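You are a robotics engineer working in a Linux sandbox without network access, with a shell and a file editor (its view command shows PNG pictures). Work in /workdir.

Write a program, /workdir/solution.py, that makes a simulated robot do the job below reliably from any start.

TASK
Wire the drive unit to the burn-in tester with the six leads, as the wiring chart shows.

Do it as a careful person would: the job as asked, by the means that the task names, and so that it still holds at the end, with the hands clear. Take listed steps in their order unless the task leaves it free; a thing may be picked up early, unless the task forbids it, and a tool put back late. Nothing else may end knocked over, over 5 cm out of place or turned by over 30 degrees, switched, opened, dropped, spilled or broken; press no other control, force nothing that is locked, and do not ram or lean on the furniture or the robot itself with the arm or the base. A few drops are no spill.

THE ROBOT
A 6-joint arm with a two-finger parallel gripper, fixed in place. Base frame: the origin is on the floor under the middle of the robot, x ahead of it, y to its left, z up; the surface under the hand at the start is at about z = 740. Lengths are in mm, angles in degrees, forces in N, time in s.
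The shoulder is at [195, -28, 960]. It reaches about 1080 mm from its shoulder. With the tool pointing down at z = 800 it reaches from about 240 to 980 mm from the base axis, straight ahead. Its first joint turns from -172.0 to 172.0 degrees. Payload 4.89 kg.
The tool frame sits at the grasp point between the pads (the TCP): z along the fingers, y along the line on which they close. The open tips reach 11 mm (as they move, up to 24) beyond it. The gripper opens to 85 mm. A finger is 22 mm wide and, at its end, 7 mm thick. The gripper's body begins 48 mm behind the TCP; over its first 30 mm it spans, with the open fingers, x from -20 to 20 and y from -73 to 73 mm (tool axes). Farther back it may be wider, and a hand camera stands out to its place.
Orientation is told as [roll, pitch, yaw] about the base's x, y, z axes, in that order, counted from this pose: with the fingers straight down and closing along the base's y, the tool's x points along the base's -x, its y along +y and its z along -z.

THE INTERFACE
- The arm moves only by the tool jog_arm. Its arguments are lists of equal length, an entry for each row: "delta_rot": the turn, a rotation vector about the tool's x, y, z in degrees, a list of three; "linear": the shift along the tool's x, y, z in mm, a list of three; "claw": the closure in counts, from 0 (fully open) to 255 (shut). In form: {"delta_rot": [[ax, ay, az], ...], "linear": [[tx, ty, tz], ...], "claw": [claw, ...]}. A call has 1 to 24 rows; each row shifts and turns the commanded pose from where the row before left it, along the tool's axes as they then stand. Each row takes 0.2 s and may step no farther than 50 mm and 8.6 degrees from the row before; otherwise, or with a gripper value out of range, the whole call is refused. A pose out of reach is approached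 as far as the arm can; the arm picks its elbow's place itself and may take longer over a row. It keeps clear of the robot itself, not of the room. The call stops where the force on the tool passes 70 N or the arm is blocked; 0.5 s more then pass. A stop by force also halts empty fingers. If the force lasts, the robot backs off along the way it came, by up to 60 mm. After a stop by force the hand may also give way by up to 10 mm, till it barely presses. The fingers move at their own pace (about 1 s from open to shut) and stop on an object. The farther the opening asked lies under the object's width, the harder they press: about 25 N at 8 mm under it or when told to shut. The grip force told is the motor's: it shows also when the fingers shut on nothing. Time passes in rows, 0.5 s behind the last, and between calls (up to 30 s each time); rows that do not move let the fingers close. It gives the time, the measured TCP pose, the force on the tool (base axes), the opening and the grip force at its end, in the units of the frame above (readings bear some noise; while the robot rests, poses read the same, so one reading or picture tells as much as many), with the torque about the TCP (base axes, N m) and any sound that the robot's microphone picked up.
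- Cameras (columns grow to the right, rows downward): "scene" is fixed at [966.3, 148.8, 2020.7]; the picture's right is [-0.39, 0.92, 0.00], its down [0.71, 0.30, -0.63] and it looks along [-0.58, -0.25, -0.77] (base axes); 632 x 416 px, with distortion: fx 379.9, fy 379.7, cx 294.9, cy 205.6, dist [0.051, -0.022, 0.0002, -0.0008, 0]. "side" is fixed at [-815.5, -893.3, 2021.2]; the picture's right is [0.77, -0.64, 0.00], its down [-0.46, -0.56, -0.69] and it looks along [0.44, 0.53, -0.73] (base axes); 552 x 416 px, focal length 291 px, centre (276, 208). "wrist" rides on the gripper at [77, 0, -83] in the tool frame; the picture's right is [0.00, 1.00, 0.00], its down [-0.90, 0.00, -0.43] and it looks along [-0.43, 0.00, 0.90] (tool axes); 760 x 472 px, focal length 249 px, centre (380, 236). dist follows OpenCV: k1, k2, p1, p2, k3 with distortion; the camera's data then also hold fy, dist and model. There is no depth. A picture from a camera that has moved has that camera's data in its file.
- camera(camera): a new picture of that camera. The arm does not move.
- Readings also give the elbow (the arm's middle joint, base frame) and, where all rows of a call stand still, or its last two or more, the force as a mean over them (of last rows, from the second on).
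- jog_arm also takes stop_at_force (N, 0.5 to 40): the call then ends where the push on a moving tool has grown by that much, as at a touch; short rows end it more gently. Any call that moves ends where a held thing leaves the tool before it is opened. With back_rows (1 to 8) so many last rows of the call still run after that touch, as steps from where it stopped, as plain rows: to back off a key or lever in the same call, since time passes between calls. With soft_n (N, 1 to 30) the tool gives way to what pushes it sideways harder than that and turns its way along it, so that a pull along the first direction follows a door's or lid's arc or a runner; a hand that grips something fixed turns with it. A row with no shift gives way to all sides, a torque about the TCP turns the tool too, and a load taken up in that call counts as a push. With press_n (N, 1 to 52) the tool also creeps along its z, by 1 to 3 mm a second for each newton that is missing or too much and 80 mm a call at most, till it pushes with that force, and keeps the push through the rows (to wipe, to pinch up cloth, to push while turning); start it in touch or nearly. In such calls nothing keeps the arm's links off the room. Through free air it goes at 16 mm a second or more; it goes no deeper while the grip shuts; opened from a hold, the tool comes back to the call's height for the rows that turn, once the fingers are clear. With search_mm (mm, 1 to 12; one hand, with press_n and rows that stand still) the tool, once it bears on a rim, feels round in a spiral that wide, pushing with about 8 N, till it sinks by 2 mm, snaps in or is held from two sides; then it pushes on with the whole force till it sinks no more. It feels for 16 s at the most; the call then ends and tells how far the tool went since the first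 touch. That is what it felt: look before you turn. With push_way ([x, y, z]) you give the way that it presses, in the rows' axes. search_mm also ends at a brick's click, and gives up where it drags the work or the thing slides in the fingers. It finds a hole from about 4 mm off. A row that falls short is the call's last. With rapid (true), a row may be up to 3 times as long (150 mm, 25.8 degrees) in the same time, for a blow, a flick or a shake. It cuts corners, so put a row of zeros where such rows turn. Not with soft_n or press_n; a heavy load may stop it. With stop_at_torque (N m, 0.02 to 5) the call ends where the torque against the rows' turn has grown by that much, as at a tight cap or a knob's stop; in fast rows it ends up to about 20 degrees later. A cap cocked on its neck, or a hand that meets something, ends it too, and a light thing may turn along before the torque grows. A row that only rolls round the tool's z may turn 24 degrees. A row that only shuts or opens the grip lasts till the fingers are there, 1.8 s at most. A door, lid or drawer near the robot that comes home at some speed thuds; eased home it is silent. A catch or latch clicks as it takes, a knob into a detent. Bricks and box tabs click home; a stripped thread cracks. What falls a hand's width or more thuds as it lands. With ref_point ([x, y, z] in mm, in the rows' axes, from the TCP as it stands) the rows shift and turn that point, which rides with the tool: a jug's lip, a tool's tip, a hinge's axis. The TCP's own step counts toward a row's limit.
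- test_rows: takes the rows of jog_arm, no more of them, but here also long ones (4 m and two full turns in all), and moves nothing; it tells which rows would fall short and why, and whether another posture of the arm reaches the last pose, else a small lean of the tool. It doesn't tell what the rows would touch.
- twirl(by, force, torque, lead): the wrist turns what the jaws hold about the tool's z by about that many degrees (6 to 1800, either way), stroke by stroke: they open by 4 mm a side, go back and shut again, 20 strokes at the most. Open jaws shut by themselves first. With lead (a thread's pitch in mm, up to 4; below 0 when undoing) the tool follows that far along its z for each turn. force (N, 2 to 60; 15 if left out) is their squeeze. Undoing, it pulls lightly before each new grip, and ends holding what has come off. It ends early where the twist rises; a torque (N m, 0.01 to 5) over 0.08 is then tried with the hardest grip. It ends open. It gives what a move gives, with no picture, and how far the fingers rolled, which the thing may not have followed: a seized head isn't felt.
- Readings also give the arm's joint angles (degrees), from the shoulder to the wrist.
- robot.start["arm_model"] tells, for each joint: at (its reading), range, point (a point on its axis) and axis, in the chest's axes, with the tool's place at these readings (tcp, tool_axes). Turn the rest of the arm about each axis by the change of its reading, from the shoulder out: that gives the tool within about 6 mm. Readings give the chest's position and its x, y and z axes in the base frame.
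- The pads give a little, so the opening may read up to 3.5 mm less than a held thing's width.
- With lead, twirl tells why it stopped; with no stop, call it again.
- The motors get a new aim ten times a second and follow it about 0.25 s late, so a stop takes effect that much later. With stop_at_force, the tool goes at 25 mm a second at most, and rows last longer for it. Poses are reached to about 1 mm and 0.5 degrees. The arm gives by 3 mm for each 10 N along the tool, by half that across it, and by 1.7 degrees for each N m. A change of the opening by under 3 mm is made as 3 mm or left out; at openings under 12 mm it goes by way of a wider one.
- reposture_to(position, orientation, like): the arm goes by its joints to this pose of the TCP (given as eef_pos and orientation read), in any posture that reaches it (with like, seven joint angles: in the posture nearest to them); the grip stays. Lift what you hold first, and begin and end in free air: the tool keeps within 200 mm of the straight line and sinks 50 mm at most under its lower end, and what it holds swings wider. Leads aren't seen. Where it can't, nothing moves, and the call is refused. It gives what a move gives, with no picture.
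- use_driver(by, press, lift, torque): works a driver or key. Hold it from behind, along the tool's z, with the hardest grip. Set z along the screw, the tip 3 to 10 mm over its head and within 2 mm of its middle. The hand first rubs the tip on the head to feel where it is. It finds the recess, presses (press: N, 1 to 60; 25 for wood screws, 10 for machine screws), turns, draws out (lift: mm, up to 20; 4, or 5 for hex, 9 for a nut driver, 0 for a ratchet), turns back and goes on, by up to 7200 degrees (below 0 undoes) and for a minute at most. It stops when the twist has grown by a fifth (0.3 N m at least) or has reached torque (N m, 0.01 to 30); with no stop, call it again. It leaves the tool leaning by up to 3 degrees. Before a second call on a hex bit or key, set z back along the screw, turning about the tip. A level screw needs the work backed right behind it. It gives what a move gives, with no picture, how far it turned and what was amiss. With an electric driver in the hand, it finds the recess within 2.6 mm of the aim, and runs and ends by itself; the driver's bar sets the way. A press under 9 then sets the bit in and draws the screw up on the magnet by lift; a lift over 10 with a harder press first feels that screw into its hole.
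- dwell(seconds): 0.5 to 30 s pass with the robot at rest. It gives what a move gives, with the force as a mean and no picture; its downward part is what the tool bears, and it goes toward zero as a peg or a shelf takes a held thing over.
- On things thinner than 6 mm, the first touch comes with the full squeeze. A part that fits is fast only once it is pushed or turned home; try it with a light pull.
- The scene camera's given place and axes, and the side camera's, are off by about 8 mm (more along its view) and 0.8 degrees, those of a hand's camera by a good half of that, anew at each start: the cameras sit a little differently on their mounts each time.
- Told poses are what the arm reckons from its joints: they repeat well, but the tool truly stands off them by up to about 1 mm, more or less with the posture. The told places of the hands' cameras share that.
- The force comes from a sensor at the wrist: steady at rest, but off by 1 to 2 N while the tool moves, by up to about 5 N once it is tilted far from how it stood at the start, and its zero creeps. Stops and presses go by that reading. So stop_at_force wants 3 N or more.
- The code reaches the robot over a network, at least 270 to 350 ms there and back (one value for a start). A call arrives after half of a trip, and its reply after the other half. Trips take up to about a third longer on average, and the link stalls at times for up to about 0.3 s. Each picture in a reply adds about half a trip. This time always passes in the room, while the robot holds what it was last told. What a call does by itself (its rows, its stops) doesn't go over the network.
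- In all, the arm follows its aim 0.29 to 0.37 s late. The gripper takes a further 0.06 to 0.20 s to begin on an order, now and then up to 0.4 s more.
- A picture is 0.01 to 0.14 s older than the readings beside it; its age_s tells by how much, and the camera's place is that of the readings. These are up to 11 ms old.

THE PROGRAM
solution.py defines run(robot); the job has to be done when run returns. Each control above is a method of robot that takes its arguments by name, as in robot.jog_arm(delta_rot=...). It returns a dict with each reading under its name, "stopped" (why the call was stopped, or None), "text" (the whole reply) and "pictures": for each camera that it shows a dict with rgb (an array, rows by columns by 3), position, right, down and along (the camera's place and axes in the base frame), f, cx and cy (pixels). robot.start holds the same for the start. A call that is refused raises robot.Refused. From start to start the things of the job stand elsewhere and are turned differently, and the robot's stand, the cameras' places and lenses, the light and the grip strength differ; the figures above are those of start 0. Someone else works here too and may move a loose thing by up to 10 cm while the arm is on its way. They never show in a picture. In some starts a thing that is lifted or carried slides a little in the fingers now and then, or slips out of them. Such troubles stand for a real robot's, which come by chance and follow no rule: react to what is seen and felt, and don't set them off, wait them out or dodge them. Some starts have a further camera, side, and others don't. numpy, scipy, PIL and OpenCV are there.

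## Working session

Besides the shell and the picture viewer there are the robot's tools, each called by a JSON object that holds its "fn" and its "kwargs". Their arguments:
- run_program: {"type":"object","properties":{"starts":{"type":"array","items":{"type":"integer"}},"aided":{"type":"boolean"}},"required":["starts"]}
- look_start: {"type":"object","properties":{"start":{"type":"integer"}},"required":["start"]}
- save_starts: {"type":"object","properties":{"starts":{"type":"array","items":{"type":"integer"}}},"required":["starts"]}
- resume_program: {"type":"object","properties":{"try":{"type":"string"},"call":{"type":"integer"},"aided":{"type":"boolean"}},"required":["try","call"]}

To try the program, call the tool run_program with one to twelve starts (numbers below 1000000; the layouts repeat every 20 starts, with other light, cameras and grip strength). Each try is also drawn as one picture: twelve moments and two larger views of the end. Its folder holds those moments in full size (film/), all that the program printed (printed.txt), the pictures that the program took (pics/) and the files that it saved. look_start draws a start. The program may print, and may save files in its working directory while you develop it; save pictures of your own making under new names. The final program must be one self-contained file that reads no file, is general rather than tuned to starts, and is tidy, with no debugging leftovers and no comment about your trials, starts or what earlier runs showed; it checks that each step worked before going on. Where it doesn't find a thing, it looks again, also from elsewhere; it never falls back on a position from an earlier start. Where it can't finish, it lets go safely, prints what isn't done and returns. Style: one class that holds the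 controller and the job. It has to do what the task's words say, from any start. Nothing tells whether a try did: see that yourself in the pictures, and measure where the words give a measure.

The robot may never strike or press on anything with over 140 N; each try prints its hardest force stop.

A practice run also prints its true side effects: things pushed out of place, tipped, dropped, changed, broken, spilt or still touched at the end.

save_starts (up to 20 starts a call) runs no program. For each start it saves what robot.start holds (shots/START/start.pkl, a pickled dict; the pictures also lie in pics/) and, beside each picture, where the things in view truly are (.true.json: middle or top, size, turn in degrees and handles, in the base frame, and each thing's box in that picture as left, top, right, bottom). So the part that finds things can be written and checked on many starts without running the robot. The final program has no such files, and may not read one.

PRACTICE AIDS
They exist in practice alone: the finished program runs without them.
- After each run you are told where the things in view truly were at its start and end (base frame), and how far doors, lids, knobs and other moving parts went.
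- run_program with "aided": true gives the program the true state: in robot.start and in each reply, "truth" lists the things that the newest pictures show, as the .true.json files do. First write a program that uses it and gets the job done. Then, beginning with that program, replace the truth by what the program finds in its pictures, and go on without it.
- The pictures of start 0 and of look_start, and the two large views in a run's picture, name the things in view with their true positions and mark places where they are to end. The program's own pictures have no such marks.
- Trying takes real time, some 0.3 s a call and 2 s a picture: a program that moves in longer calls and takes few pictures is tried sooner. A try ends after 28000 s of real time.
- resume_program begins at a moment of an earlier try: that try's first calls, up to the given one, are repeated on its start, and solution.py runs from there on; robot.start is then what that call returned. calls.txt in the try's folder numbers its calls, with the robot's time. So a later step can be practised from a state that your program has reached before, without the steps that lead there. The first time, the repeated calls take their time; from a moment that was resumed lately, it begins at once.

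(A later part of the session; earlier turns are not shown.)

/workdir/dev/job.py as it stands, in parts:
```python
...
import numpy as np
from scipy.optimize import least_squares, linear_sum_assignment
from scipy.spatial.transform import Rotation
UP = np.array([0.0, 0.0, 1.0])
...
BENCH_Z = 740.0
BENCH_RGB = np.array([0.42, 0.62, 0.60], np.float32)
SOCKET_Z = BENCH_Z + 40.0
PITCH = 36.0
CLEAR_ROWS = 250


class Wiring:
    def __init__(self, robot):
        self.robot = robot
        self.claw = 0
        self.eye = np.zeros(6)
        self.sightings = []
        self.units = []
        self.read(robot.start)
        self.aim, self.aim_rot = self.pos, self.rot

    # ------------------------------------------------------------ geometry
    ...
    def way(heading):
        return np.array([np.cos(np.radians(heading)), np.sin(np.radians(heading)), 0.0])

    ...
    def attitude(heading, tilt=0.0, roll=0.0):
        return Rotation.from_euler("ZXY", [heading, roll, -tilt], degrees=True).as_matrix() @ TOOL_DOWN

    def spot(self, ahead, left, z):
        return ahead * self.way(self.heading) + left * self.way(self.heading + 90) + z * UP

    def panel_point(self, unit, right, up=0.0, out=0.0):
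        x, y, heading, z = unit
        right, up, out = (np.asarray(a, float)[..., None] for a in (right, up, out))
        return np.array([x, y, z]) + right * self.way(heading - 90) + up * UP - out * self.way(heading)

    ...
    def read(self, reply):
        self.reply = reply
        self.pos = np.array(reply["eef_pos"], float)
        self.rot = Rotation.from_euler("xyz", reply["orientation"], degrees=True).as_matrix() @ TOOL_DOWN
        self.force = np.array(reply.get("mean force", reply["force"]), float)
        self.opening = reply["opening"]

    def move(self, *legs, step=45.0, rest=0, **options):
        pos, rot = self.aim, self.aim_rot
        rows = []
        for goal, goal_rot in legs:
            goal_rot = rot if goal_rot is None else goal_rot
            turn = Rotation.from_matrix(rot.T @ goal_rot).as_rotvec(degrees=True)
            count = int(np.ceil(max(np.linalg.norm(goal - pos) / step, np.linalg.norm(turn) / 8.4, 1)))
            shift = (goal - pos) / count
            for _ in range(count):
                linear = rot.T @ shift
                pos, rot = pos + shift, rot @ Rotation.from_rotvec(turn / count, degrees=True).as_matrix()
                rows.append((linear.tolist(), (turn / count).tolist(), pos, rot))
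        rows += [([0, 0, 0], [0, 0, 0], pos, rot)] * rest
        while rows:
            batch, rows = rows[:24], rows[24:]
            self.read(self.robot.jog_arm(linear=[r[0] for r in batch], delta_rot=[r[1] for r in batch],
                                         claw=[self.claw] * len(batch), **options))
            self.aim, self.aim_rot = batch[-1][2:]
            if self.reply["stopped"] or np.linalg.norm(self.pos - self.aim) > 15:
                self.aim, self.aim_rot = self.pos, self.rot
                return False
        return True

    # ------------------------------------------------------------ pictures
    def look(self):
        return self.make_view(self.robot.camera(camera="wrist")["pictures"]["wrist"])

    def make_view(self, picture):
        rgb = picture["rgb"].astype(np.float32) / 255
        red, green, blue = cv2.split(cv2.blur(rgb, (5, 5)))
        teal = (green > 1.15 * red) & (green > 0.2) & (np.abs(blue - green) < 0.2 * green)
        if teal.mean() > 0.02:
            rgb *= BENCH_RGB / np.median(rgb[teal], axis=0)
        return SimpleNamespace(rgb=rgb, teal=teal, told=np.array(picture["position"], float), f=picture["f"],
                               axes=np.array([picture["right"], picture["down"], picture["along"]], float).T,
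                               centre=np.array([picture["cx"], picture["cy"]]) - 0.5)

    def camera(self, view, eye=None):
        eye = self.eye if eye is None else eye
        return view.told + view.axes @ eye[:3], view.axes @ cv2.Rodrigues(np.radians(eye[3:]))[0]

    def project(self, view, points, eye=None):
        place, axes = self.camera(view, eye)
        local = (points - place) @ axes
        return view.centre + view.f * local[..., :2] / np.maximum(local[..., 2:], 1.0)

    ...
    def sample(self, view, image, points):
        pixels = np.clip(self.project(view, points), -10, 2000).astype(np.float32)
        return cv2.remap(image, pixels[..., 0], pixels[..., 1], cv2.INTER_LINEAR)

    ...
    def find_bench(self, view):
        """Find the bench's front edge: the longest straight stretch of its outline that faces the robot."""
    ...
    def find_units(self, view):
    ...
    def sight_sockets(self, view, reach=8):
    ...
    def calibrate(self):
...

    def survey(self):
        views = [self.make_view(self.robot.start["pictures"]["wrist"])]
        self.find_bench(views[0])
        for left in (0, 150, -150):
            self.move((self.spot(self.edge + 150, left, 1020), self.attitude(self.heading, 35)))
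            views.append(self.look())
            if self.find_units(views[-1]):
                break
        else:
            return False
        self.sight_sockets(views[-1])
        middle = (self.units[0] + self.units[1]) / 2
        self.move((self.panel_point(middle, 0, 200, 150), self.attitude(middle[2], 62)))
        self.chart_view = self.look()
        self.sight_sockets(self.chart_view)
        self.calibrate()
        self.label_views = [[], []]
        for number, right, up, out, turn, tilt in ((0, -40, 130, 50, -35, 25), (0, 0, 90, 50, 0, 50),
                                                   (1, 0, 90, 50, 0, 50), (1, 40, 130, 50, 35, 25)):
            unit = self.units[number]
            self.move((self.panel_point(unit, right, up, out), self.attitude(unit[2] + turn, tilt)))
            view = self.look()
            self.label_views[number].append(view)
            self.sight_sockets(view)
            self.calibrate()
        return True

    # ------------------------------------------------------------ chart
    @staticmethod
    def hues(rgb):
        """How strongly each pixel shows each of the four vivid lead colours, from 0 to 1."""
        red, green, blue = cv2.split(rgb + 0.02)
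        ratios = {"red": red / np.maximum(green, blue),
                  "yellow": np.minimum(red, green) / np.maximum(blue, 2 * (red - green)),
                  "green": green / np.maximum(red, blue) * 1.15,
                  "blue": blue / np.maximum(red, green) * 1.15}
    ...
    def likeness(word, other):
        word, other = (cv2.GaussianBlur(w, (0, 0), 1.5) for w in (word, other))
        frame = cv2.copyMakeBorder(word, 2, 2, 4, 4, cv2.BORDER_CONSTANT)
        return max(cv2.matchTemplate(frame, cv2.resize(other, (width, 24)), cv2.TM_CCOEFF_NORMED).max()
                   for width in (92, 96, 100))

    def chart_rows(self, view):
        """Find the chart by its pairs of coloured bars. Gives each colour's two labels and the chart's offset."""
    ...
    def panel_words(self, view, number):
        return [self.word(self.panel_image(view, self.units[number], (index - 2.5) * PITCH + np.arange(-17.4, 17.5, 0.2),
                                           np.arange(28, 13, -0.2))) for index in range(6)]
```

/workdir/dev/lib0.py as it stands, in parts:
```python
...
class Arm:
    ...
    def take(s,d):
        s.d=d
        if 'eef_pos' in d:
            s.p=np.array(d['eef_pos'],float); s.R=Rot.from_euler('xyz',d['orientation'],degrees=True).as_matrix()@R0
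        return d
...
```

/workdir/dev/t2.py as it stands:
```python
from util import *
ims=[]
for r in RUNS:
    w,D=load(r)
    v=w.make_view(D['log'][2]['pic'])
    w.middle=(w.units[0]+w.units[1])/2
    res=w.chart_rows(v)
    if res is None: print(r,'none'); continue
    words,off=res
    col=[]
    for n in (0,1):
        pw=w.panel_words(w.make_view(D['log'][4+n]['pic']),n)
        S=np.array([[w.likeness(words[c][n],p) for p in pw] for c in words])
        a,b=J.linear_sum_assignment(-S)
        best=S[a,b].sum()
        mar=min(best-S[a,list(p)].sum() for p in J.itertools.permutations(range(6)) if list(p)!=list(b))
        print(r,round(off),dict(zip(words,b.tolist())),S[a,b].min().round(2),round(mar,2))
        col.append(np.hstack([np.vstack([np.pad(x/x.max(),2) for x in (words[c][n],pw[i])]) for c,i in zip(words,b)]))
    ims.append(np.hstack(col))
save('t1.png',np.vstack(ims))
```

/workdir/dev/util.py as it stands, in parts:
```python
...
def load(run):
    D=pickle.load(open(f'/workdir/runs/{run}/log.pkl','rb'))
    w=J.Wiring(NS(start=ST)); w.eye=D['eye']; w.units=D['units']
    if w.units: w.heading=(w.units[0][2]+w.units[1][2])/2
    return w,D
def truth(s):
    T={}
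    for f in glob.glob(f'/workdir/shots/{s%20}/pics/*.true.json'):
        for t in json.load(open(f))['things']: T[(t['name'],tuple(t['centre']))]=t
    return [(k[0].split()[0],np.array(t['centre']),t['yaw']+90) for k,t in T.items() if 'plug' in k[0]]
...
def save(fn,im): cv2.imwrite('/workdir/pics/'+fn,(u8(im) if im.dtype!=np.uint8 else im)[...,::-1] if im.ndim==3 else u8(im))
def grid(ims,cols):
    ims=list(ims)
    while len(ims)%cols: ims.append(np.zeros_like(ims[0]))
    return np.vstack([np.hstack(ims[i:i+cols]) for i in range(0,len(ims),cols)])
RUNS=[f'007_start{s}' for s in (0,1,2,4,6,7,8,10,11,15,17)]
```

View /workdir/pics/t1.png

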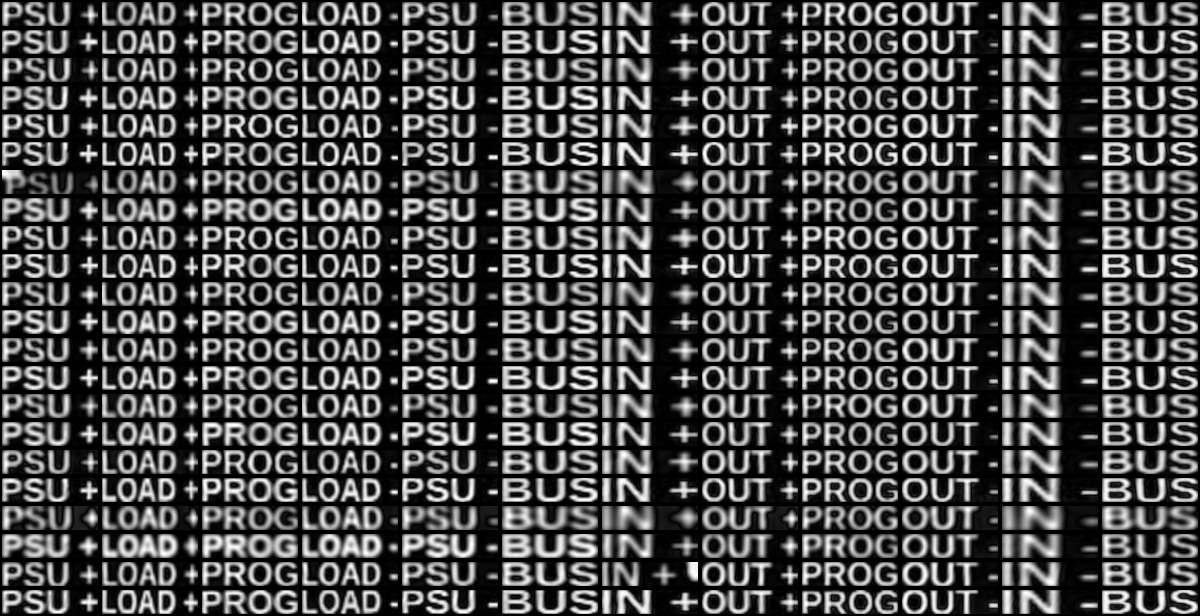

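```bash
cd /workdir/dev
python - <<'E'
import re
s=open('job.py').read()
s=s.replace("CLEAR_ROWS = 250\n","""CLEAR_ROWS = 250
UNIT_SIZE = np.array([250.0, 120.0, 105.0])
BANANA = SimpleNamespace(length=28.0, width=12.0, height=12.0, nose=16.0, nose_width=4.0, grip=16.0)
DATA = SimpleNamespace(length=26.0, width=14.0, height=11.0, nose=12.0, nose_width=11.5, grip=15.0)
KINDS = {"red": BANANA, "black": BANANA, "yellow": BANANA, "blue": BANANA, "white": DATA, "green": DATA}
""")
s+='''
    # ------------------------------------------------------------ leads
    def in_units(self, points, margin=0.0):
        inside = np.zeros(points.shape[:-1], bool)
        for unit in self.units:
            offset = points - self.panel_point(unit, 0, 0, -UNIT_SIZE[1] / 2)
            inside |= (np.abs(offset @ self.way(unit[2] + 90)) < UNIT_SIZE[0] / 2 + margin) \\
                & (np.abs(offset @ self.way(unit[2])) < UNIT_SIZE[1] / 2 + margin) \\
                & (points[..., 2] < BENCH_Z + UNIT_SIZE[2] + margin)
        return inside

    def lead_masks(self, view):
        """How strongly each pixel shows each lead's colour; black and white are judged against the bench nearby."""
        rgb = cv2.GaussianBlur(view.rgb, (0, 0), 0.6)
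        masks = self.hues(rgb)
        plain = 1 - np.clip(2 * np.max(list(masks.values()), 0), 0, 1)
        red, green, blue = cv2.split(cv2.blur(rgb, (3, 3)))
        bare = ((red < 0.78 * green) & (red > 0.5 * green) & (np.abs(blue - green) < 0.13 * green) & (green > 0.15))
        bare = cv2.erode(bare.astype(np.float32), np.ones((3, 3)))
        weights = [(cv2.GaussianBlur(bare * green, (0, 0), s), cv2.GaussianBlur(bare, (0, 0), s)) for s in (5, 20)]
        bench = (weights[0][0] + 0.05 * weights[1][0] + 1e-4 * BENCH_RGB[1]) / (weights[0][1] + 0.05 * weights[1][1] + 1e-4)
        shade = rgb / (bench[..., None] * BENCH_RGB / BENCH_RGB[1])
        masks["black"] = plain * np.clip((0.85 - shade[..., 1]) / 0.4, 0, 1) \\
            * np.clip((rgb[..., 0] / (rgb[..., 1] + 1e-3) - 0.7) / 0.1, 0.3, 1)
        masks["white"] = plain * np.clip((shade[..., 0] - 1.25) / 0.6, 0, 1)
        return masks

    @staticmethod
    def outline(colour, step):
        """Points round a plug (ahead of its shoulder, to its left) and their weights: for it inside, against outside."""
        kind = KINDS[colour]
        ahead, left = np.meshgrid(np.arange(-50, 18, step) + step / 2, np.arange(-11, 11, step) + step / 2)
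        half = np.interp(ahead, [-kind.length - 14, -kind.length - 0.1, -kind.length, 0, 0.1],
                         [2, 3.5, kind.width / 2, kind.width / 2, 0])
        nose = (ahead > 0) & (ahead < kind.nose) & (np.abs(left) < kind.nose_width / 2)
        weight = np.where(np.abs(left) < half, 1.0, np.where((np.abs(left) < half + 4.5) | (ahead > 0), -0.7, 0.0))
        weight[nose] = {"white": 0.5, "black": 0.0}.get(colour, -0.7)
        used = weight != 0
        return ahead[used], left[used], weight[used] / weight[weight > 0].sum()

    def fit_plug(self, view, colour, point, heading, reach, turns, step):
        """The best match of a plug's outline near the given place: (score, shoulder, heading)."""
        ahead, left, weight = self.outline(colour, step)
        kernel = np.zeros((round(22 / step), round(68 / step)), np.float32)
        kernel[np.floor((left + 11) / step).astype(int), np.floor((ahead + 50) / step).astype(int)] = weight
        count = round(reach / step)
        along, across = np.meshgrid((np.arange(-count, kernel.shape[1] + count) + 0.5) * step - 50,
                                    (np.arange(-count, kernel.shape[0] + count) + 0.5) * step - 11)
        fits = []
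        for angle in heading + turns:
            forward, sideways = self.way(angle), self.way(angle + 90)
            origin = point + 15 * (forward - self.way(heading))
            patch = self.sample(view, view.masks[colour], origin + along[..., None] * forward + across[..., None] * sideways)
            _, score, _, (i, j) = cv2.minMaxLoc(cv2.matchTemplate(patch, kernel, cv2.TM_CCORR))
            fits.append((score, origin + step * ((i - count) * forward + (j - count) * sideways), angle))
        return max(fits, key=lambda fit: fit[0])

    def find_plugs(self, view, colours):
        """The plugs of these colours that lie on the bench."""
        right, out = np.meshgrid(np.arange(-600.0, 600, 2), np.arange(-150.0, 380, 2))
        points = self.panel_point(self.middle, right, BENCH_Z + 6 - SOCKET_Z, out)
        sight = self.camera(view)[0] - points
        hidden = self.project(view, points)[..., 1] > CLEAR_ROWS + 25
        for height in (0, 25, 50, 75, 99):
            hidden |= self.in_units(points + sight * height / sight[..., 2:], 2)
        plugs = []
        for colour in colours:
            mask = self.sample(view, view.masks[colour], points) * ~hidden
            blobs = cv2.GaussianBlur(mask, (0, 0), 2.5) - cv2.GaussianBlur(mask, (0, 0), 8)
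            fits = []
            for _ in range(10):
                _, peak, _, (i, j) = cv2.minMaxLoc(blobs)
                if peak < 0.2:
                    break
                cv2.circle(blobs, (i, j), 10, 0, -1)
                _, point, heading = self.fit_plug(view, colour, points[j, i] + 15 * self.way(0), 0, 10, np.arange(0, 360, 10), 1.0)
                fits.append(self.fit_plug(view, colour, point, heading, 3, np.arange(-8, 9, 1.0), 0.5))
            kept = []
            for score, point, heading in sorted(fits, key=lambda fit: -fit[0]):
                centre = point - 14 * self.way(heading)
                if score > 0.2 and all(np.linalg.norm(centre - other.centre) > 11 for other in kept):
                    kept.append(SimpleNamespace(colour=colour, point=point, centre=centre, heading=heading, score=score))
            plugs += kept
        return plugs
'''
open('job.py','w').write(s)
E
cat > t3.py <<'E'
from util import *
ims=[]
for r in RUNS:
    w,D=load(r); s=int(r.split('start')[1])
    v=w.make_view(D['log'][7]['pic'])
    w.middle=(w.units[0]+w.units[1])/2
    t=time.time()
    v.masks=w.lead_masks(v)
    P=w.find_plugs(v,J.KINDS); t=time.time()-t
    T=truth(s); out=[]
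    for p in P:
        k=J.KINDS[p.colour]; c=p.point+w.way(p.heading)*(k.nose-k.length)/2
        m=[(np.linalg.norm((c-x)[:2]),x,h) for col,x,h in T if col==p.colour]
        if m and min(m,key=lambda a:a[0])[0]<12:
            _,x,h=min(m,key=lambda a:a[0]); e=c-x
            out.append(f'{p.colour[:3]} {p.score:.2f}[{e@w.way(h):.1f},{e@w.way(h+90):.1f},{(p.heading-h+180)%360-180:.0f}]')
        else: out.append(f'{p.colour[:3]} {p.score:.2f}?')
    print(s,round(t,1),' '.join(out))
    im=np.dstack([v.masks['white'],np.max([v.masks[c] for c in ('red','green','blue','yellow')],0),v.masks['black']])
    ims.append(im[::-1,::-1][170:])
save('t1.png',grid(ims[:8],2))
E
python t3.py
```

```text
0 1.6 red 0.87[0.9,-1.1,0] red 0.86[1.6,-1.4,0] bla 0.71[1.5,-0.3,1] bla 0.71[1.2,0.8,2] bla 0.50? bla 0.37? yel 0.86[1.1,-0.3,0] yel 0.84[1.6,-0.9,1] yel 0.50? yel 0.47? yel 0.38? yel 0.37? yel 0.36? blu 0.83[-0.1,-2.2,-2] blu 0.82[-0.3,-2.1,-1] blu 0.51? blu 0.46? blu 0.38? whi 0.84[0.5,-4.6,-3] whi 0.78[0.8,-4.1,-3] whi 0.24? whi 0.23? gre 0.84? gre 0.81? gre 0.41? gre 0.37? gre 0.30?
1 1.4 red 0.86[0.9,-1.1,0] red 0.86[1.9,-1.5,-1] red 0.36? bla 0.71[1.0,0.5,2] bla 0.70[0.6,0.9,1] bla 0.33? bla 0.25? yel 0.86[1.7,-0.5,1] yel 0.83[2.0,0.7,2] yel 0.48? yel 0.47? yel 0.37? yel 0.37? yel 0.35? yel 0.35? blu 0.84[0.4,-1.9,-1] blu 0.83[0.4,-1.6,-2] blu 0.42? blu 0.41? blu 0.31? whi 0.80[-0.2,-4.2,-4] whi 0.78[-0.6,-4.5,-4] whi 0.26? whi 0.24? gre 0.82? gre 0.82? gre 0.37? gre 0.35? gre 0.27?
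2 1.8 red 0.89[0.3,0.3,-1] red 0.88[0.8,0.6,1] red 0.38? bla 0.72[3.3,2.2,3] bla 0.68[3.2,0.3,0] bla 0.45? bla 0.44? bla 0.42? bla 0.25? yel 0.86[1.1,0.5,0] yel 0.83[1.5,0.7,0] yel 0.54? yel 0.54? yel 0.40? yel 0.35? blu 0.85[1.4,0.2,-1] blu 0.84[1.5,0.1,-1] blu 0.44? blu 0.40? blu 0.33? blu 0.33? blu 0.31? whi 0.86[2.2,-2.4,-3] whi 0.84[1.5,-2.5,-4] whi 0.28? whi 0.26? gre 0.82? gre 0.81? gre 0.36? gre 0.35? gre 0.35? gre 0.33? gre 0.32? gre 0.31?
4 1.4 red 0.86[-0.8,1.8,0] red 0.86[-0.8,0.9,0] bla 0.71[-1.4,1.5,1] bla 0.67[-1.2,1.4,1] bla 0.36? yel 0.86[-0.8,1.7,1] yel 0.85[-1.9,1.4,1] yel 0.49? yel 0.46? yel 0.37? yel 0.34? yel 0.34? blu 0.83[-0.2,1.3,-1] blu 0.82[-1.0,1.0,-2] blu 0.41? blu 0.39? blu 0.30? blu 0.30? whi 0.82[0.5,-2.3,-4] whi 0.81[0.5,-1.7,-4] whi 0.63[-2.1,-2.2,-179] whi 0.25? whi 0.24? gre 0.81? gre 0.80? gre 0.35? gre 0.34?
6 1.6 red 0.88[2.0,-2.7,-1] red 0.87[2.5,-1.9,-1] bla 0.77[2.6,-2.6,2] bla 0.75[2.0,-1.7,2] bla 0.41? bla 0.38? yel 0.84[2.2,-2.8,2] yel 0.79[1.5,-1.9,2] yel 0.50? yel 0.49? yel 0.38? yel 0.37? yel 0.36? yel 0.36? blu 0.86[2.9,-3.3,-2] blu 0.84[2.6,-2.9,-1] blu 0.43? blu 0.41? blu 0.32? blu 0.32? blu 0.32? whi 0.75[1.7,-5.1,-2] whi 0.67[2.8,-5.3,-3] whi 0.23? whi 0.22? gre 0.84? gre 0.81? gre 0.39? gre 0.38? gre 0.29? gre 0.29?
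7 1.6 red 0.85[1.2,0.4,-1] red 0.84[1.7,1.9,0] red 0.38? red 0.38? red 0.29? bla 0.68[-0.3,2.4,2] bla 0.62[0.1,2.5,2] bla 0.38? bla 0.34? yel 0.85[1.6,1.6,1] yel 0.83[0.9,1.1,1] yel 0.47? yel 0.45? yel 0.36? yel 0.35? blu 0.84[0.7,1.8,0] blu 0.83[1.3,1.9,-1] blu 0.43? blu 0.39? blu 0.34? blu 0.33? blu 0.31? whi 0.82[0.9,-1.4,-3] whi 0.80[1.5,-1.7,-4] whi 0.29? whi 0.28? gre 0.82? gre 0.81? gre 0.30?
8 1.7 red 0.87[0.3,-1.5,-1] red 0.87[-0.4,-1.0,-1] red 0.42? red 0.35? bla 0.75[1.0,1.2,3] bla 0.68[1.3,0.9,2] bla 0.50? bla 0.41? bla 0.34? yel 0.87[-0.3,-0.4,1] yel 0.86[-0.1,-0.1,1] yel 0.47? yel 0.47? yel 0.42? yel 0.40? yel 0.35? yel 0.34? blu 0.87[0.7,-1.0,-1] blu 0.87[0.2,-1.4,-2] blu 0.43? blu 0.41? whi 0.85[0.9,-3.3,-3] whi 0.85[1.0,-3.6,-3] whi 0.24? whi 0.23? gre 0.84? gre 0.83? gre 0.36? gre 0.36? gre 0.32? gre 0.25?
10 1.7 red 0.88[0.7,-0.1,0] red 0.87[0.6,1.1,1] red 0.36? red 0.33? bla 0.69[0.0,1.7,3] bla 0.67[0.6,1.2,2] bla 0.51? bla 0.38? bla 0.26? yel 0.84[0.7,0.2,1] yel 0.81[-0.3,0.7,2] yel 0.45? yel 0.37? yel 0.36? yel 0.35? blu 0.83? blu 0.81? blu 0.44? blu 0.40? blu 0.38? blu 0.36? whi 0.84[2.2,-2.8,-3] whi 0.83[2.2,-3.0,-4] whi 0.33? whi 0.29? whi 0.26? gre 0.82[0.5,0.7,1] gre 0.80[0.7,0.1,0] gre 0.34? gre 0.29?
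11 1.7 red 0.85[0.7,0.5,-1] red 0.80[1.9,1.3,2] red 0.40? red 0.38? red 0.37? red 0.36? red 0.33? red 0.32? bla 0.71[0.3,1.2,3] bla 0.70[-0.2,1.2,3] bla 0.51? yel 0.86[1.6,0.3,0] yel 0.86[1.5,0.9,1] yel 0.45? yel 0.42? yel 0.40? yel 0.38? yel 0.32? blu 0.87? blu 0.86[0.8,0.5,-1] blu 0.42? blu 0.41? blu 0.34? blu 0.31? blu 0.31? whi 0.87[2.2,-1.5,-2] whi 0.85[2.5,-1.6,-3] whi 0.26? gre 0.84[0.3,0.9,1] gre 0.82? gre 0.38? gre 0.35? gre 0.32? gre 0.32? gre 0.30?
15 1.2 red 0.86[1.0,0.6,-1] red 0.82[0.5,0.8,-1] bla 0.78[1.9,0.2,1] bla 0.71[2.7,1.1,1] bla 0.38? bla 0.37? yel 0.84[-0.6,1.9,1] yel 0.80[-1.2,1.5,-1] yel 0.56? yel 0.48? yel 0.43? yel 0.40? yel 0.38? yel 0.38? blu 0.80[0.8,1.7,0] blu 0.78[0.9,1.5,0] blu 0.37? whi 0.83[1.4,-1.2,-2] whi 0.82[1.5,-1.7,-3] whi 0.24? whi 0.23? gre 0.80? gre 0.79?
17 1.9 red 0.85[0.5,1.4,1] red 0.85[0.4,0.4,0] red 0.41? red 0.37? red 0.32? red 0.32? bla 0.68[2.1,1.5,1] bla 0.66[3.0,1.5,1] bla 0.55? bla 0.29? bla 0.22? yel 0.86[1.3,0.7,1] yel 0.83[0.8,0.7,1] yel 0.47? yel 0.44? yel 0.44? yel 0.42? yel 0.41? yel 0.35? blu 0.85[0.5,1.1,0] blu 0.85[0.5,1.5,0] blu 0.42? blu 0.41? blu 0.32? blu 0.32? blu 0.31? whi 0.84[0.7,-2.1,-3] whi 0.83[0.9,-2.5,-4] whi 0.63[-1.5,-2.5,-180] whi 0.28? whi 0.25? gre 0.83? gre 0.80? gre 0.40? gre 0.39? gre 0.37? gre 0.31? gre 0.30?
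```

View /workdir/pics/t1.png

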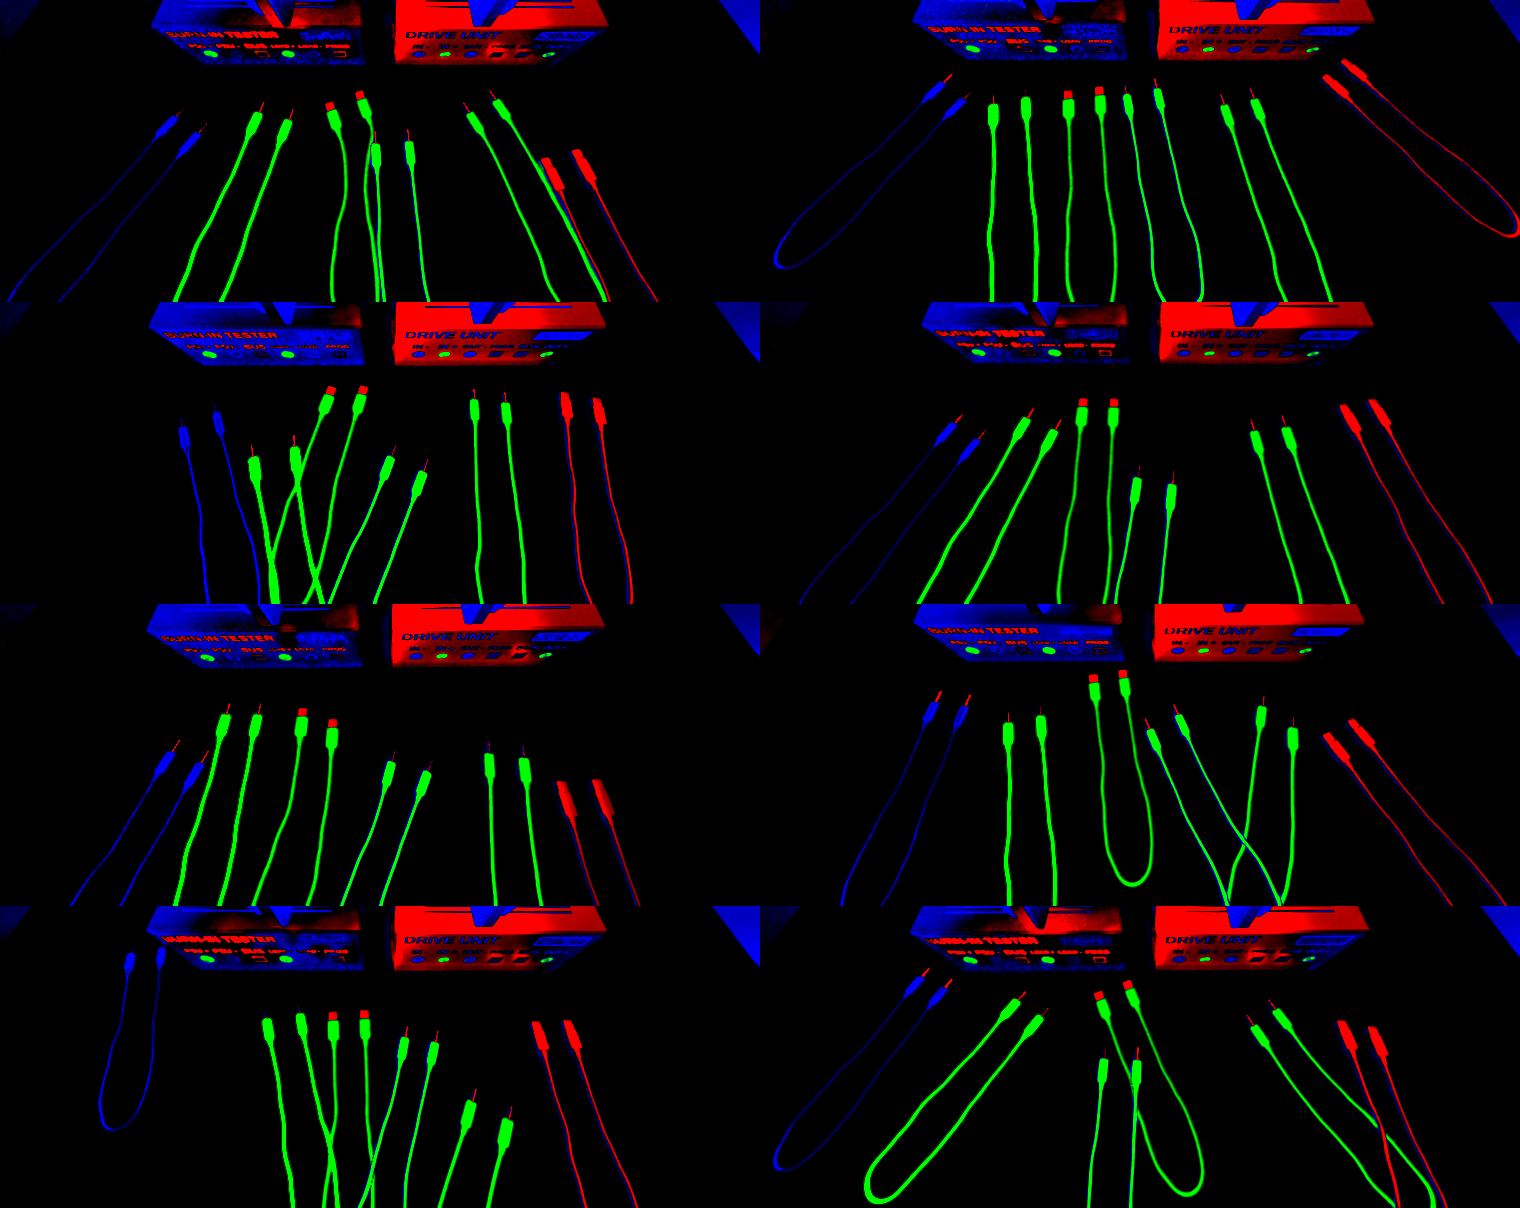

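```bash
cd /workdir && cut -c1-170 runs/005_start3/printed.txt | head -40; python - <<'E'
import pickle
S=pickle.load(open('/workdir/shots/0/start.pkl','rb'))
print(S.keys()); print(S['arm_model'])
E
```

```text
go [699.05 221.36 836.55] err [-0.14  0.95 -0.15] rot [-0.1  0.1  0.1] F [-0.2  0.5  0.6] T [-0.06 -0.02 -0.05] op 26.3 0.0  [] t 2.4 2.0
go [699.05 221.36 781.55] err [0.21 0.6  0.25] rot [-0.2 -0.   0.1] F [-0.1  0.4  0.8] T [-0.07  0.03 -0.05] op 26.3 0.0  [] t 3.7 1.2
go [699.05 221.36 766.55] err [0.28 0.53 0.35] rot [-0.2 -0.   0.1] F [-0.4  0.3  0.5] T [-0.04 -0.03 -0.05] op 26.3 0.0  [] t 5.7 1.3
go [699.05 221.36 766.55] err [0.28 0.53 0.35] rot [-0.2 -0.   0.1] F [-0.1  0.4  0.5] T [-0.05  0.02 -0.04] op 12.6 42.2  [] t 7.8 3.0
go [699.05 221.36 816.55] err [ 0.07  0.46 -0.25] rot [-0.2 -0.   0.1] F [-0.1  0.4 -0.2] T [-0.05 -0.01 -0.08] op 12.6 41.6  [] t 9.8 2.4
go [703.72 176.21 816.4 ] err [0.13 0.28 0.7 ] rot [-0.3  0.  -0.1] F [-0.3  0.6  0.1] T [-0.08 -0.02 -0.06] op 12.6 41.7  [] t 11.6 2.5
go [737.72 176.21 801.4 ] err [0.21 0.28 0.  ] rot [-0.2  0.  -0.1] F [-0.2  0.6  0.2] T [-0.09 -0.01 -0.06] op 12.6 41.2  [] t 13.1 3.7
go [743.72 176.21 801.4 ] err [-0.06  0.63  0.  ] rot [-0.2  0.  -0.1] F [-0.4 -0.  -0.4] T [-0.03 -0.   -0.05] op 12.6 41.8  [] t 16.2 4.7
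go [745.72 176.21 801.4 ] err [-0.86  0.56 -0.5 ] rot [-0.2  0.1 -0.1] F [-1.8 -1.  -0.3] T [-0.06  0.02 -0.08] op 12.6 41.8  [] t 18.2 3.2
go [747.72 176.21 801.4 ] err [-1.16  0.7  -0.6 ] rot [-0.2  0.2  0. ] F [-3.3 -1.2 -0.3] T [-0.11  0.1  -0.11] op 12.6 41.3  [] t 20.1 3.1
go [749.72 176.21 801.4 ] err [-0.12  0.77 -0.6 ] rot [-0.4  0.1 -0.2] F [-2.8  0.6  0. ] T [-0.05  0.04 -0.03] op 12.6 41.7  [] t 21.8 2.7
go [751.72 176.21 801.4 ] err [-1.13  0.35 -0.5 ] rot [-0.2  0.1 -0.1] F [-3.   0.1  0.2] T [-0.08  0.03 -0.06] op 12.6 41.9  [] t 23.7 2.9
go [753.72 176.21 801.4 ] err [-2.    0.49 -0.5 ] rot [-0.2  0.2 -0.1] F [-5.7 -0.7  0.7] T [-0.08  0.04 -0.07] op 12.6 42.0  [] t 25.6 3.5
go [755.72 176.21 801.4 ] err [-3.08  0.56 -0.4 ] rot [-0.4  0.4 -0.2] F [-9.5  1.   1. ] T [-0.04  0.08  0.  ] op 12.6 41.7  [] t 27.4 2.6
go [757.72 176.21 801.4 ] err [-3.95  0.56 -0.4 ] rot [-0.3  0.6 -0.2] F [-13.2   0.1   1.2] T [-0.01  0.16 -0.01] op 12.6 41.9  [] t 29.2 2.7
go [759.72 176.21 801.4 ] err [-2.48  0.49 -0.6 ] rot [-0.2  0.4 -0.1] F [-8.6 -0.1  0. ] T [-0.05  0.09 -0.04] op 12.6 41.6  [] t 31.0 3.3
go [761.72 176.21 801.4 ] err [-3.64  0.35 -0.3 ] rot [-0.4  0.4 -0.2] F [-11.2   0.7   0.6] T [-0.02  0.08 -0.03] op 12.6 41.5  [] t 32.9 2.5
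go [763.72 176.21 801.4 ] err [-5.56  0.42 -0.2 ] rot [-0.2  0.7 -0.1] F [-17.2  -0.5   2. ] T [-0.05  0.16 -0.08] op 12.6 42.1  [] t 34.8 2.3
go [765.72 176.21 801.4 ] err [-7.42  0.56 -0.3 ] rot [-0.1  0.9  0. ] F [-23.8  -1.7   5.1] T [-0.07  0.18 -0.09] op 12.6 41.6  [] t 36.7 3.4
go [765.72 176.21 801.4 ] err [-7.49  0.63 -0.3 ] rot [-0.1  0.8  0. ] F [-0.8  0.1  0.1] T [-0.03 -0.1  -0.04] op 18.1 0.1  [] t 39.7 3.3
go [745.72 176.21 861.4 ] err [-0.43  0.56 -0.8 ] rot [-0.3  0.2  0. ] F [0.6 0.3 0.3] T [-0.03  0.1  -0.04] op 18.1 0.0  [] t 41.9 1.7
go [645.72 176.21 981.4 ] err [-0.35  0.07 -1.2 ] rot [-0.2 -0.2 -0.1] F [0.3 0.4 0.1] T [-0.04  0.02 -0.04] op 18.1 0.1  [] t 44.5 1.4
go [670.98 114.81 836.55] err [-0.36  0.31 -1.15] rot [-0.3 -0.1 -0.2] F [-0.6  0.1  0.5] T [-0.02 -0.05 -0.04] op 26.6 0.0  [] t 46.7 1.6
go [670.98 114.81 781.55] err [-0.43  0.52 -0.65] rot [-0.3 -0.1 -0.2] F [0.1 0.1 0.9] T [-0.05  0.06 -0.03] op 26.6 0.0  [] t 48.0 1.0
go [670.98 114.81 766.55] err [-0.5   0.31 -0.35] rot [-0.2 -0.1 -0.2] F [-0.1 -0.   2.4] T [-0.03  0.08 -0.04] op 26.6 0.1  [] t 50.0 1.4
go [670.98 114.81 766.55] err [-0.36  0.03  0.05] rot [-0.1 -0.1 -0.2] F [ 0.2 -1.2  2.8] T [-0.12  0.01 -0.04] op 14.1 42.0  [] t 52.1 2.4
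go [670.98 114.81 816.55] err [-0.85  0.52 -0.85] rot [-0.2 -0.1 -0.2] F [-0.3 -0.  -0.1] T [-0.02 -0.02 -0.05] op 14.1 42.3  [] t 54.1 3.0
go [708.07 104.21 816.66] err [-0.32  0.37 -0.96] rot [ 0.  -0.  -0.2] F [0.1 0.1 0. ] T [-0.04  0.04 -0.05] op 14.1 42.1  [] t 56.1 2.8
go [742.07 104.21 801.66] err [-0.31  0.86 -0.96] rot [ 0.1  0.1 -0.3] F [-0.3  0.6 -0.1] T [-0.09 -0.04 -0.06] op 14.1 41.5  [] t 57.6 2.8
go [748.07 104.21 801.66] err [-0.94  0.86 -0.66] rot [ 0.  -0.  -0.3] F [-0.6  0.5  1.7] T [-0.06 -0.03 -0.02] op 14.1 41.9  [] t 60.8 6.4
go [750.07 104.21 801.66] err [-1.88  0.65 -0.46] rot [ 0.1  0.1 -0.2] F [-2.5  0.1  0.4] T [-0.09  0.05 -0.06] op 14.1 41.5  [] t 62.7 3.5
go [752.07 104.21 801.66] err [-2.04  0.79 -0.76] rot [ 0.1  0.1 -0.2] F [-6.2 -0.3  2.5] T [-0.11  0.02 -0.08] op 14.1 41.7  [] t 64.6 3.8
go [754.07 104.21 801.66] err [-2.27  0.44 -0.36] rot [ 0.   0.1 -0.3] F [-5.4  0.8  2.9] T [-0.09  0.08 -0.05] op 14.1 41.7  [] t 66.3 2.7
go [756.07 104.21 801.66] err [-3.21  0.51 -0.26] rot [ 0.   0.3 -0.3] F [-9.5  1.   3.7] T [-0.08  0.08 -0.04] op 14.1 42.0  [] t 68.2 3.8
go [758.07 104.21 801.66] err [-4.36  0.51 -0.26] rot [ 0.   0.4 -0.3] F [-12.6   0.4   4.6] T [-0.06  0.15 -0.04] op 14.1 41.8  [] t 70.2 2.8
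go [760.07 104.21 801.66] err [-3.04  0.44 -0.16] rot [ 0.1  0.2 -0.3] F [-8.2  0.3  3.5] T [-0.07  0.06 -0.05] op 14.1 42.0  [] t 71.9 2.9
go [762.07 104.21 801.66] err [-3.98  0.51 -0.16] rot [ 0.   0.3 -0.3] F [-11.6   1.    4.5] T [-0.05  0.08 -0.05] op 14.1 42.0  [] t 73.8 3.1
go [764.07 104.21 801.66] err [-5.77  0.58 -0.06] rot [ 0.   0.6 -0.2] F [-17.7  -0.    5.8] T [-0.06  0.17 -0.08] op 14.1 42.4  [] t 75.5 2.4
go [766.07 104.21 801.66] err [-7.7   0.65  0.04] rot [ 0.1  0.7 -0.2] F [-21.3  -0.6   6.4] T [-0.07  0.18 -0.1 ] op 14.1 41.2  [] t 77.4 2.4
go [766.07 104.21 801.66] err [-7.77  0.58  0.04] rot [ 0.1  0.7 -0.2] F [-0.6  0.3  0.5] T [-0.04 -0.04 -0.05] op 18.9 0.1  [] t 80.6 3.1
dict_keys(['stopped', 'text', 'time_s', 'eef_pos', 'orientation', 'force', 'torque', 'opening', 'gripper_force', 'joint angles', 'elbow', 'chest position', 'chest axes', 'pictures', 'arm_model'])
{'at': [-101.52, 13.65, 0.0, 84.97, 98.63, 90.01, -101.52], 'range': [[-170.0, 170.0], [-95.0, 112.0], [0.0, 0.0], [2.0, 164.0], [-66.0, 273.0], [-170.0, 170.0], [-175.0, 175.0]], 'point': [[60.0, 0.0, 0.0], [195.2, -27.6, 0.0], [195.2, -27.6, 0.0], [46.8, -99.7, 413.0], [-30.6, -479.5, 354.3], [93.9, -504.8, 354.3], [73.9, -602.8, 254.3]], 'axis': [[0.0, 0.0, 1.0], [0.9799, -0.1997, 0.0], [0.0, 0.0, 0.0], [0.9799, -0.1997, 0.0], [-0.9799, 0.1997, 0.0], [0.1997, 0.9799, -0.0003], [-0.0002, -0.0002, -1.0]], 'slides': [False, False, False, False, False, False, False], 'tcp': [73.9, -602.9, 112.2], 'tool_axes': [[-1.0, -0.0001, 0.0002], [-0.0001, 1.0, -0.0002], [-0.0002, -0.0002, -1.0]]}
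```

```bash
cd /workdir/dev && python - <<'E'
s=open('job.py').read()
s=s.replace("""        self.read(robot.start)
        self.aim, self.aim_rot = self.pos, self.rot
""","""        self.plan = {}
        self.seated = set()
        self.read(robot.start)
""")
a=s.index("    def move(self"); b=s.index("    # ------------------------------------------------------------ pictures")
s=s[:a]+'''    def move(self, *legs, step=45.0, rest=0, **options):
        """Go through the (place, attitude) legs in straight lines. True if the tool got to the end."""
        pos, rot = self.pos, self.rot
        rows = []
        for goal, goal_rot in legs:
            turn = np.zeros(3) if goal_rot is None else Rotation.from_matrix(rot.T @ goal_rot).as_rotvec(degrees=True)
            count = int(np.ceil(max(np.linalg.norm(goal - pos) / step, np.linalg.norm(turn) / 8.4, 1)))
            shift = (goal - pos) / count
            for _ in range(count):
                linear = rot.T @ shift
                pos, rot = pos + shift, rot @ Rotation.from_rotvec(turn / count, degrees=True).as_matrix()
                rows.append((linear.tolist(), (turn / count).tolist(), pos))
        rows += [([0, 0, 0], [0, 0, 0], pos)] * rest
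        while rows:
            batch, rows = rows[:24], rows[24:]
            self.read(self.robot.jog_arm(linear=[r[0] for r in batch], delta_rot=[r[1] for r in batch],
                                         claw=[self.claw] * len(batch), **options))
            if self.reply["stopped"] or np.linalg.norm(self.pos - batch[-1][2]) > 15:
                return False
        return True

    def set_gap(self, gap):
        self.claw = int(np.interp(gap, [0, 18, 26, 85], [255, 200, 175, 0]))

    def swing_to(self, heading):
        """Turn about the first joint until the tool stands at this bearing."""
        axis = np.array(self.robot.start["arm_model"]["point"][0]) * [1, 1, 0]
        offset = self.pos - axis
        angle = (heading - np.degrees(np.arctan2(offset[1], offset[0])) + 180) % 360 - 180
        turns = Rotation.from_euler("z", np.linspace(0, angle, 5)[1:, None], degrees=True).as_matrix()
        return self.move(*[(axis + turn @ offset, self.rot) for turn in turns])

'''+s[b:]
a=s.index("    def survey(self"); b=s.index("    # ------------------------------------------------------------ chart")
s=s[:a]+'''    @property
    def middle(self):
        return np.mean(self.units, axis=0)

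    def survey(self):
        self.find_bench(self.make_view(self.robot.start["pictures"]["wrist"]))
        self.swing_to(self.heading)
        for left in (0, 150, -150):
            self.move((self.spot(self.edge + 150, left, 1020), self.attitude(self.heading, 35)))
            view = self.look()
            if self.find_units(view):
                break
        else:
            return False
        self.sight_sockets(view)
        self.words = []
        for number, right, up, out, turn, tilt in ((0, 145, 200, 150, 0, 55), (0, -40, 130, 50, -35, 25), (0, 0, 90, 50, 0, 50),
                                                   (1, 0, 90, 50, 0, 50), (1, 40, 130, 50, 35, 25)):
            unit = self.units[number]
            self.move((self.panel_point(unit, right, up, out), self.attitude(unit[2] + turn, tilt)))
            view = self.look()
            self.sight_sockets(view)
            self.calibrate()
            if right == 0:
                self.words.append(self.panel_words(view, number))
        self.heading = self.middle[2]
        return True

'''+s[b:]
a=s.index("    # ------------------------------------------------------------ leads")
s=s[:a]+'''    def read_chart(self):
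        """Match the chart's labels with those over the sockets, looking again from elsewhere while that is unsure."""
        offset = 0.0
        for up, out, tilt in ((215, 130, 66), (230, 100, 66), (200, 170, 72), (250, 200, 62)):
            self.move((self.panel_point(self.middle, 0.7 * offset, up, out), self.attitude(self.heading, tilt)))
            rows = self.chart_rows(self.look())
            if rows is None:
                continue
            labels, offset = rows
            columns = []
            for number, words in enumerate(self.words):
                scores = np.array([[self.likeness(pair[number], word) for word in words] for pair in labels.values()])
                second, best = sorted(itertools.permutations(range(6)), key=lambda order: scores[range(6), order].sum())[-2:]
                if scores[range(6), best].min() > 0.6 and (scores[range(6), best] - scores[range(6), second]).sum() > 0.06:
                    columns.append(best)
            if len(columns) == 2:
                self.plan = dict(zip(labels, zip(*columns)))
                return True
        return False

'''+s[a:]
s=s.replace("""        return self.make_view(self.robot.camera(camera="wrist")["pictures"]["wrist"])
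""","""        return self.make_view(self.robot.camera(camera="wrist")["pictures"]["wrist"])

    def look_at_leads(self):
        view = self.look()
        view.masks = self.lead_masks(view)
        return view

    def look_down(self, point, height):
        \"\"\"Look straight down on a point of the bench from this height.\"\"\"
        rot = self.attitude(self.heading, -8)
        self.move((np.r_[point[:2], BENCH_Z + height] - rot @ CAMERA_AT, rot))
        return self.look_at_leads()
""")
s=s.replace("UNIT_SIZE =","CAMERA_AT = np.array([77.0, 0.0, -83.0])\nFINGER_END = 23.5\nTILT = 15.0\nTRAVEL_Z = BENCH_Z + 150.0\nUNIT_SIZE =")
s=s.replace("from scipy.optimize import least_squares, linear_sum_assignment","from scipy.optimize import least_squares")
s+='''
    def socket(self, colour, number):
        return self.panel_point(self.units[number], (self.plan[colour][number] - 2.5) * PITCH)

    def crowding(self, view, colour, grip, heading, width, gap):
        """The area of other things where the fingers come down, or lying over what they are to take."""
        ahead, left = np.meshgrid(np.arange(-13.0, 14), np.arange(-gap / 2 - 8, gap / 2 + 8.5))
        points = grip + ahead[..., None] * self.way(heading) + left[..., None] * self.way(heading + 90)
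        taken = np.zeros(ahead.shape, bool)
        for other, mask in view.masks.items():
            shown = self.sample(view, mask, points) > 0.55
            taken |= shown & (np.abs(left) > width / 2 + 3) if other in (colour, "black") else shown
        return int(taken.sum())

    def fits(self, pos, rot):
        """Whether the nearly shut hand stays clear of the units."""
        return not self.in_units(pos + HAND @ rot.T, 3).any()

    def grasp_pose(self, grip, heading, tilt):
        rot = self.attitude(heading, tilt)
        ends = np.r_[grip[:2], BENCH_Z + 1.5 + 11 * abs(np.sin(np.radians(tilt)))]
        return ends - FINGER_END * rot[:, 2], rot

    def grip_point(self, plug):
        return plug.point - KINDS[plug.colour].grip * self.way(plug.heading)

    def pick(self, plug):
        """Take the plug by its body. Gives its tip's place in the tool frame, or None."""
        kind = KINDS[plug.colour]
        self.set_gap(kind.width + 9)
        pos, rot = self.grasp_pose(self.grip_point(plug), plug.heading, TILT)
        self.move((np.r_[pos[:2], TRAVEL_Z], rot), (pos + 25 * UP, rot))
        view = self.look_at_leads()
        score, point, heading = self.fit_plug(view, plug.colour, plug.point, plug.heading, 6, np.arange(-6, 7, 1.0), 0.5)
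        ahead, left = (point - plug.point) @ self.way(plug.heading), (point - plug.point) @ self.way(plug.heading + 90)
        self.note("pre", score, ahead, left, heading - plug.heading)
        if score < 0.4 or abs(left) > 4:
            return None
        pos = pos + left * self.way(plug.heading + 90)
        self.move((pos, rot), step=8)
        self.note("down", self.pos - pos, self.force)
        self.set_gap(0)
        self.move(rest=2)
        self.note("grip", self.opening, self.force)
        if not kind.width - 2 < self.opening < kind.width + 2:
            return None
        tip = self.rot.T @ (plug.point + kind.nose * self.way(plug.heading) - self.pos)
        return tip * [1, 0, 1]

    def let_go(self):
        self.set_gap(max(self.opening + 6, 16))
        self.move(rest=2)
        self.move((self.pos + 30 * UP - 3 * self.rot[:, 2], None), (np.r_[self.pos[:2], TRAVEL_Z] - 15 * self.rot[:, 2] * [1, 1, 0], None))

    def insert(self, colour, number, tip):
        kind, socket, inward = KINDS[colour], self.socket(colour, number), self.way(self.units[number][2])
        rot = self.attitude(self.units[number][2], TILT)
        touch = socket - rot @ tip
        front = touch - 15 * inward
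        self.move((np.r_[self.pos[:2], TRAVEL_Z], None), (np.r_[front[:2], TRAVEL_Z], rot), step=30)
        self.look()
        self.move((front + 10 * UP, rot), (touch - 7 * inward, rot), step=25)
        self.note("front", self.opening, self.force)
        self.look()
        self.move((touch - 4 * inward, rot), step=3)
        self.move((self.pos + (kind.nose + 16) * inward, None), step=2, stop_at_force=20)
        depth = (self.pos - touch) @ inward
        snap = "snap" in self.reply["text"]
        self.note("push", depth, snap, self.reply["stopped"], self.force)
        if depth < 5:
            self.move(rest=4, press_n=22, search_mm=6, push_way=(self.rot.T @ inward).tolist())
            depth = (self.pos - touch) @ inward
            snap = "snap" in self.reply["text"]
            self.note("search", depth, snap, self.pos - touch - depth * inward, self.reply["text"])
        return depth > kind.nose - 4

    def wire(self):
        order = sorted(self.plan, key=lambda colour: self.plan[colour][1] - self.plan[colour][0])
        right = self.way(self.heading - 90)
        for colour in order:
            for _ in range(4):
                numbers = [n for n in (0, 1) if (colour, n) not in self.seated]
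                if not numbers:
                    break
                self.set_gap(85)
                view = self.look_down(self.panel_point(self.middle, 0, 0, 140), 340)
                plugs = sorted(self.find_plugs(view, [colour]), key=lambda p: -p.score)[:len(numbers)]
                self.note(colour, [(p.score, p.heading - self.heading) for p in plugs])
                plugs = sorted(plugs, key=lambda p: p.centre @ right)
                if len(plugs) < len(numbers):
                    break
                plug, number = min(zip(plugs, numbers), key=lambda pn: np.linalg.norm(pn[0].point - self.socket(colour, pn[1])))
                view = self.look_down(plug.point, 225)
                plug.score, plug.point, plug.heading = self.fit_plug(view, colour, plug.point, plug.heading, 8, np.arange(-10, 11, 1.0), 0.5)
                kind = KINDS[colour]
                fits = self.fits(*self.grasp_pose(self.grip_point(plug), plug.heading, TILT))
                self.note("top", number, plug.score, plug.point + self.way(plug.heading) * (kind.nose - kind.length) / 2, plug.heading, fits,
                          self.crowding(view, colour, self.grip_point(plug), plug.heading, kind.width, kind.width + 9))
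                if not fits:
                    break
                tip = self.pick(plug)
                if tip is not None and self.insert(colour, number, tip):
                    self.seated.add((colour, number))
                self.let_go()
        self.set_gap(85)
        self.look_down(self.panel_point(self.middle, 0, 0, 140), 340)
'''
s=s.replace("BANANA =","""HAND = np.array([(x * i, y * j, z) for x, y, z in ((11, 19, 23), (11, 23, -12), (20, 42, -33), (20, 55, -48), (20, 66, -62),
                                                   (20, 66, -80), (40, 40, -80)) for i in (-1, 0, 1) for j in (-1, 0, 1)]
                + [(x, y, z) for x in (60, 100) for y in (-35, 0, 35) for z in (-65, -100)], float)
BANANA =""",1)
open('job.py','w').write(s)
E
cat > tail.py <<'E'


import pickle, traceback
class Dev(Wiring):
    def __init__(s,r):
        s.log=[]; s.notes=[]; s.calls=0; super().__init__(r)
    def read(s,reply):
        s.calls+=1; super().read(reply)
    def make_view(s,pic):
        s.log.append(dict(pic=pic,p=s.pos,R=s.rot,opening=s.opening,seated=set(s.seated),t=s.reply['time_s'],call=s.calls+len(s.log))); return super().make_view(pic)
    def note(s,*a):
        def f(x):
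            if isinstance(x,(float,np.floating)): return f'{x:.2f}'
            if isinstance(x,(list,tuple,np.ndarray)): return '['+' '.join(f(y) for y in x)+']'
            return str(x)
        s.notes.append(f"{s.reply['time_s']:.0f}s p{len(s.log)-1} c{s.calls+len(s.log)-2} "+' '.join(f(x) for x in a))
def run(robot):
    w=Dev(robot)
    try:
        if w.survey() and w.read_chart():
            w.note(w.eye,w.plan); w.wire()
        print(len(w.seated),'seated')
    except Exception: traceback.print_exc()
    finally:
        open('notes.txt','w').write('\n'.join(w.notes)+'\n')
        pickle.dump(dict(log=w.log,eye=w.eye,units=w.units,plan=w.plan),open('log.pkl','wb'))
E
cat job.py tail.py > ../solution.py && python -c "import ast;ast.parse(open('../solution.py').read())"
```

```text
(no output)
```

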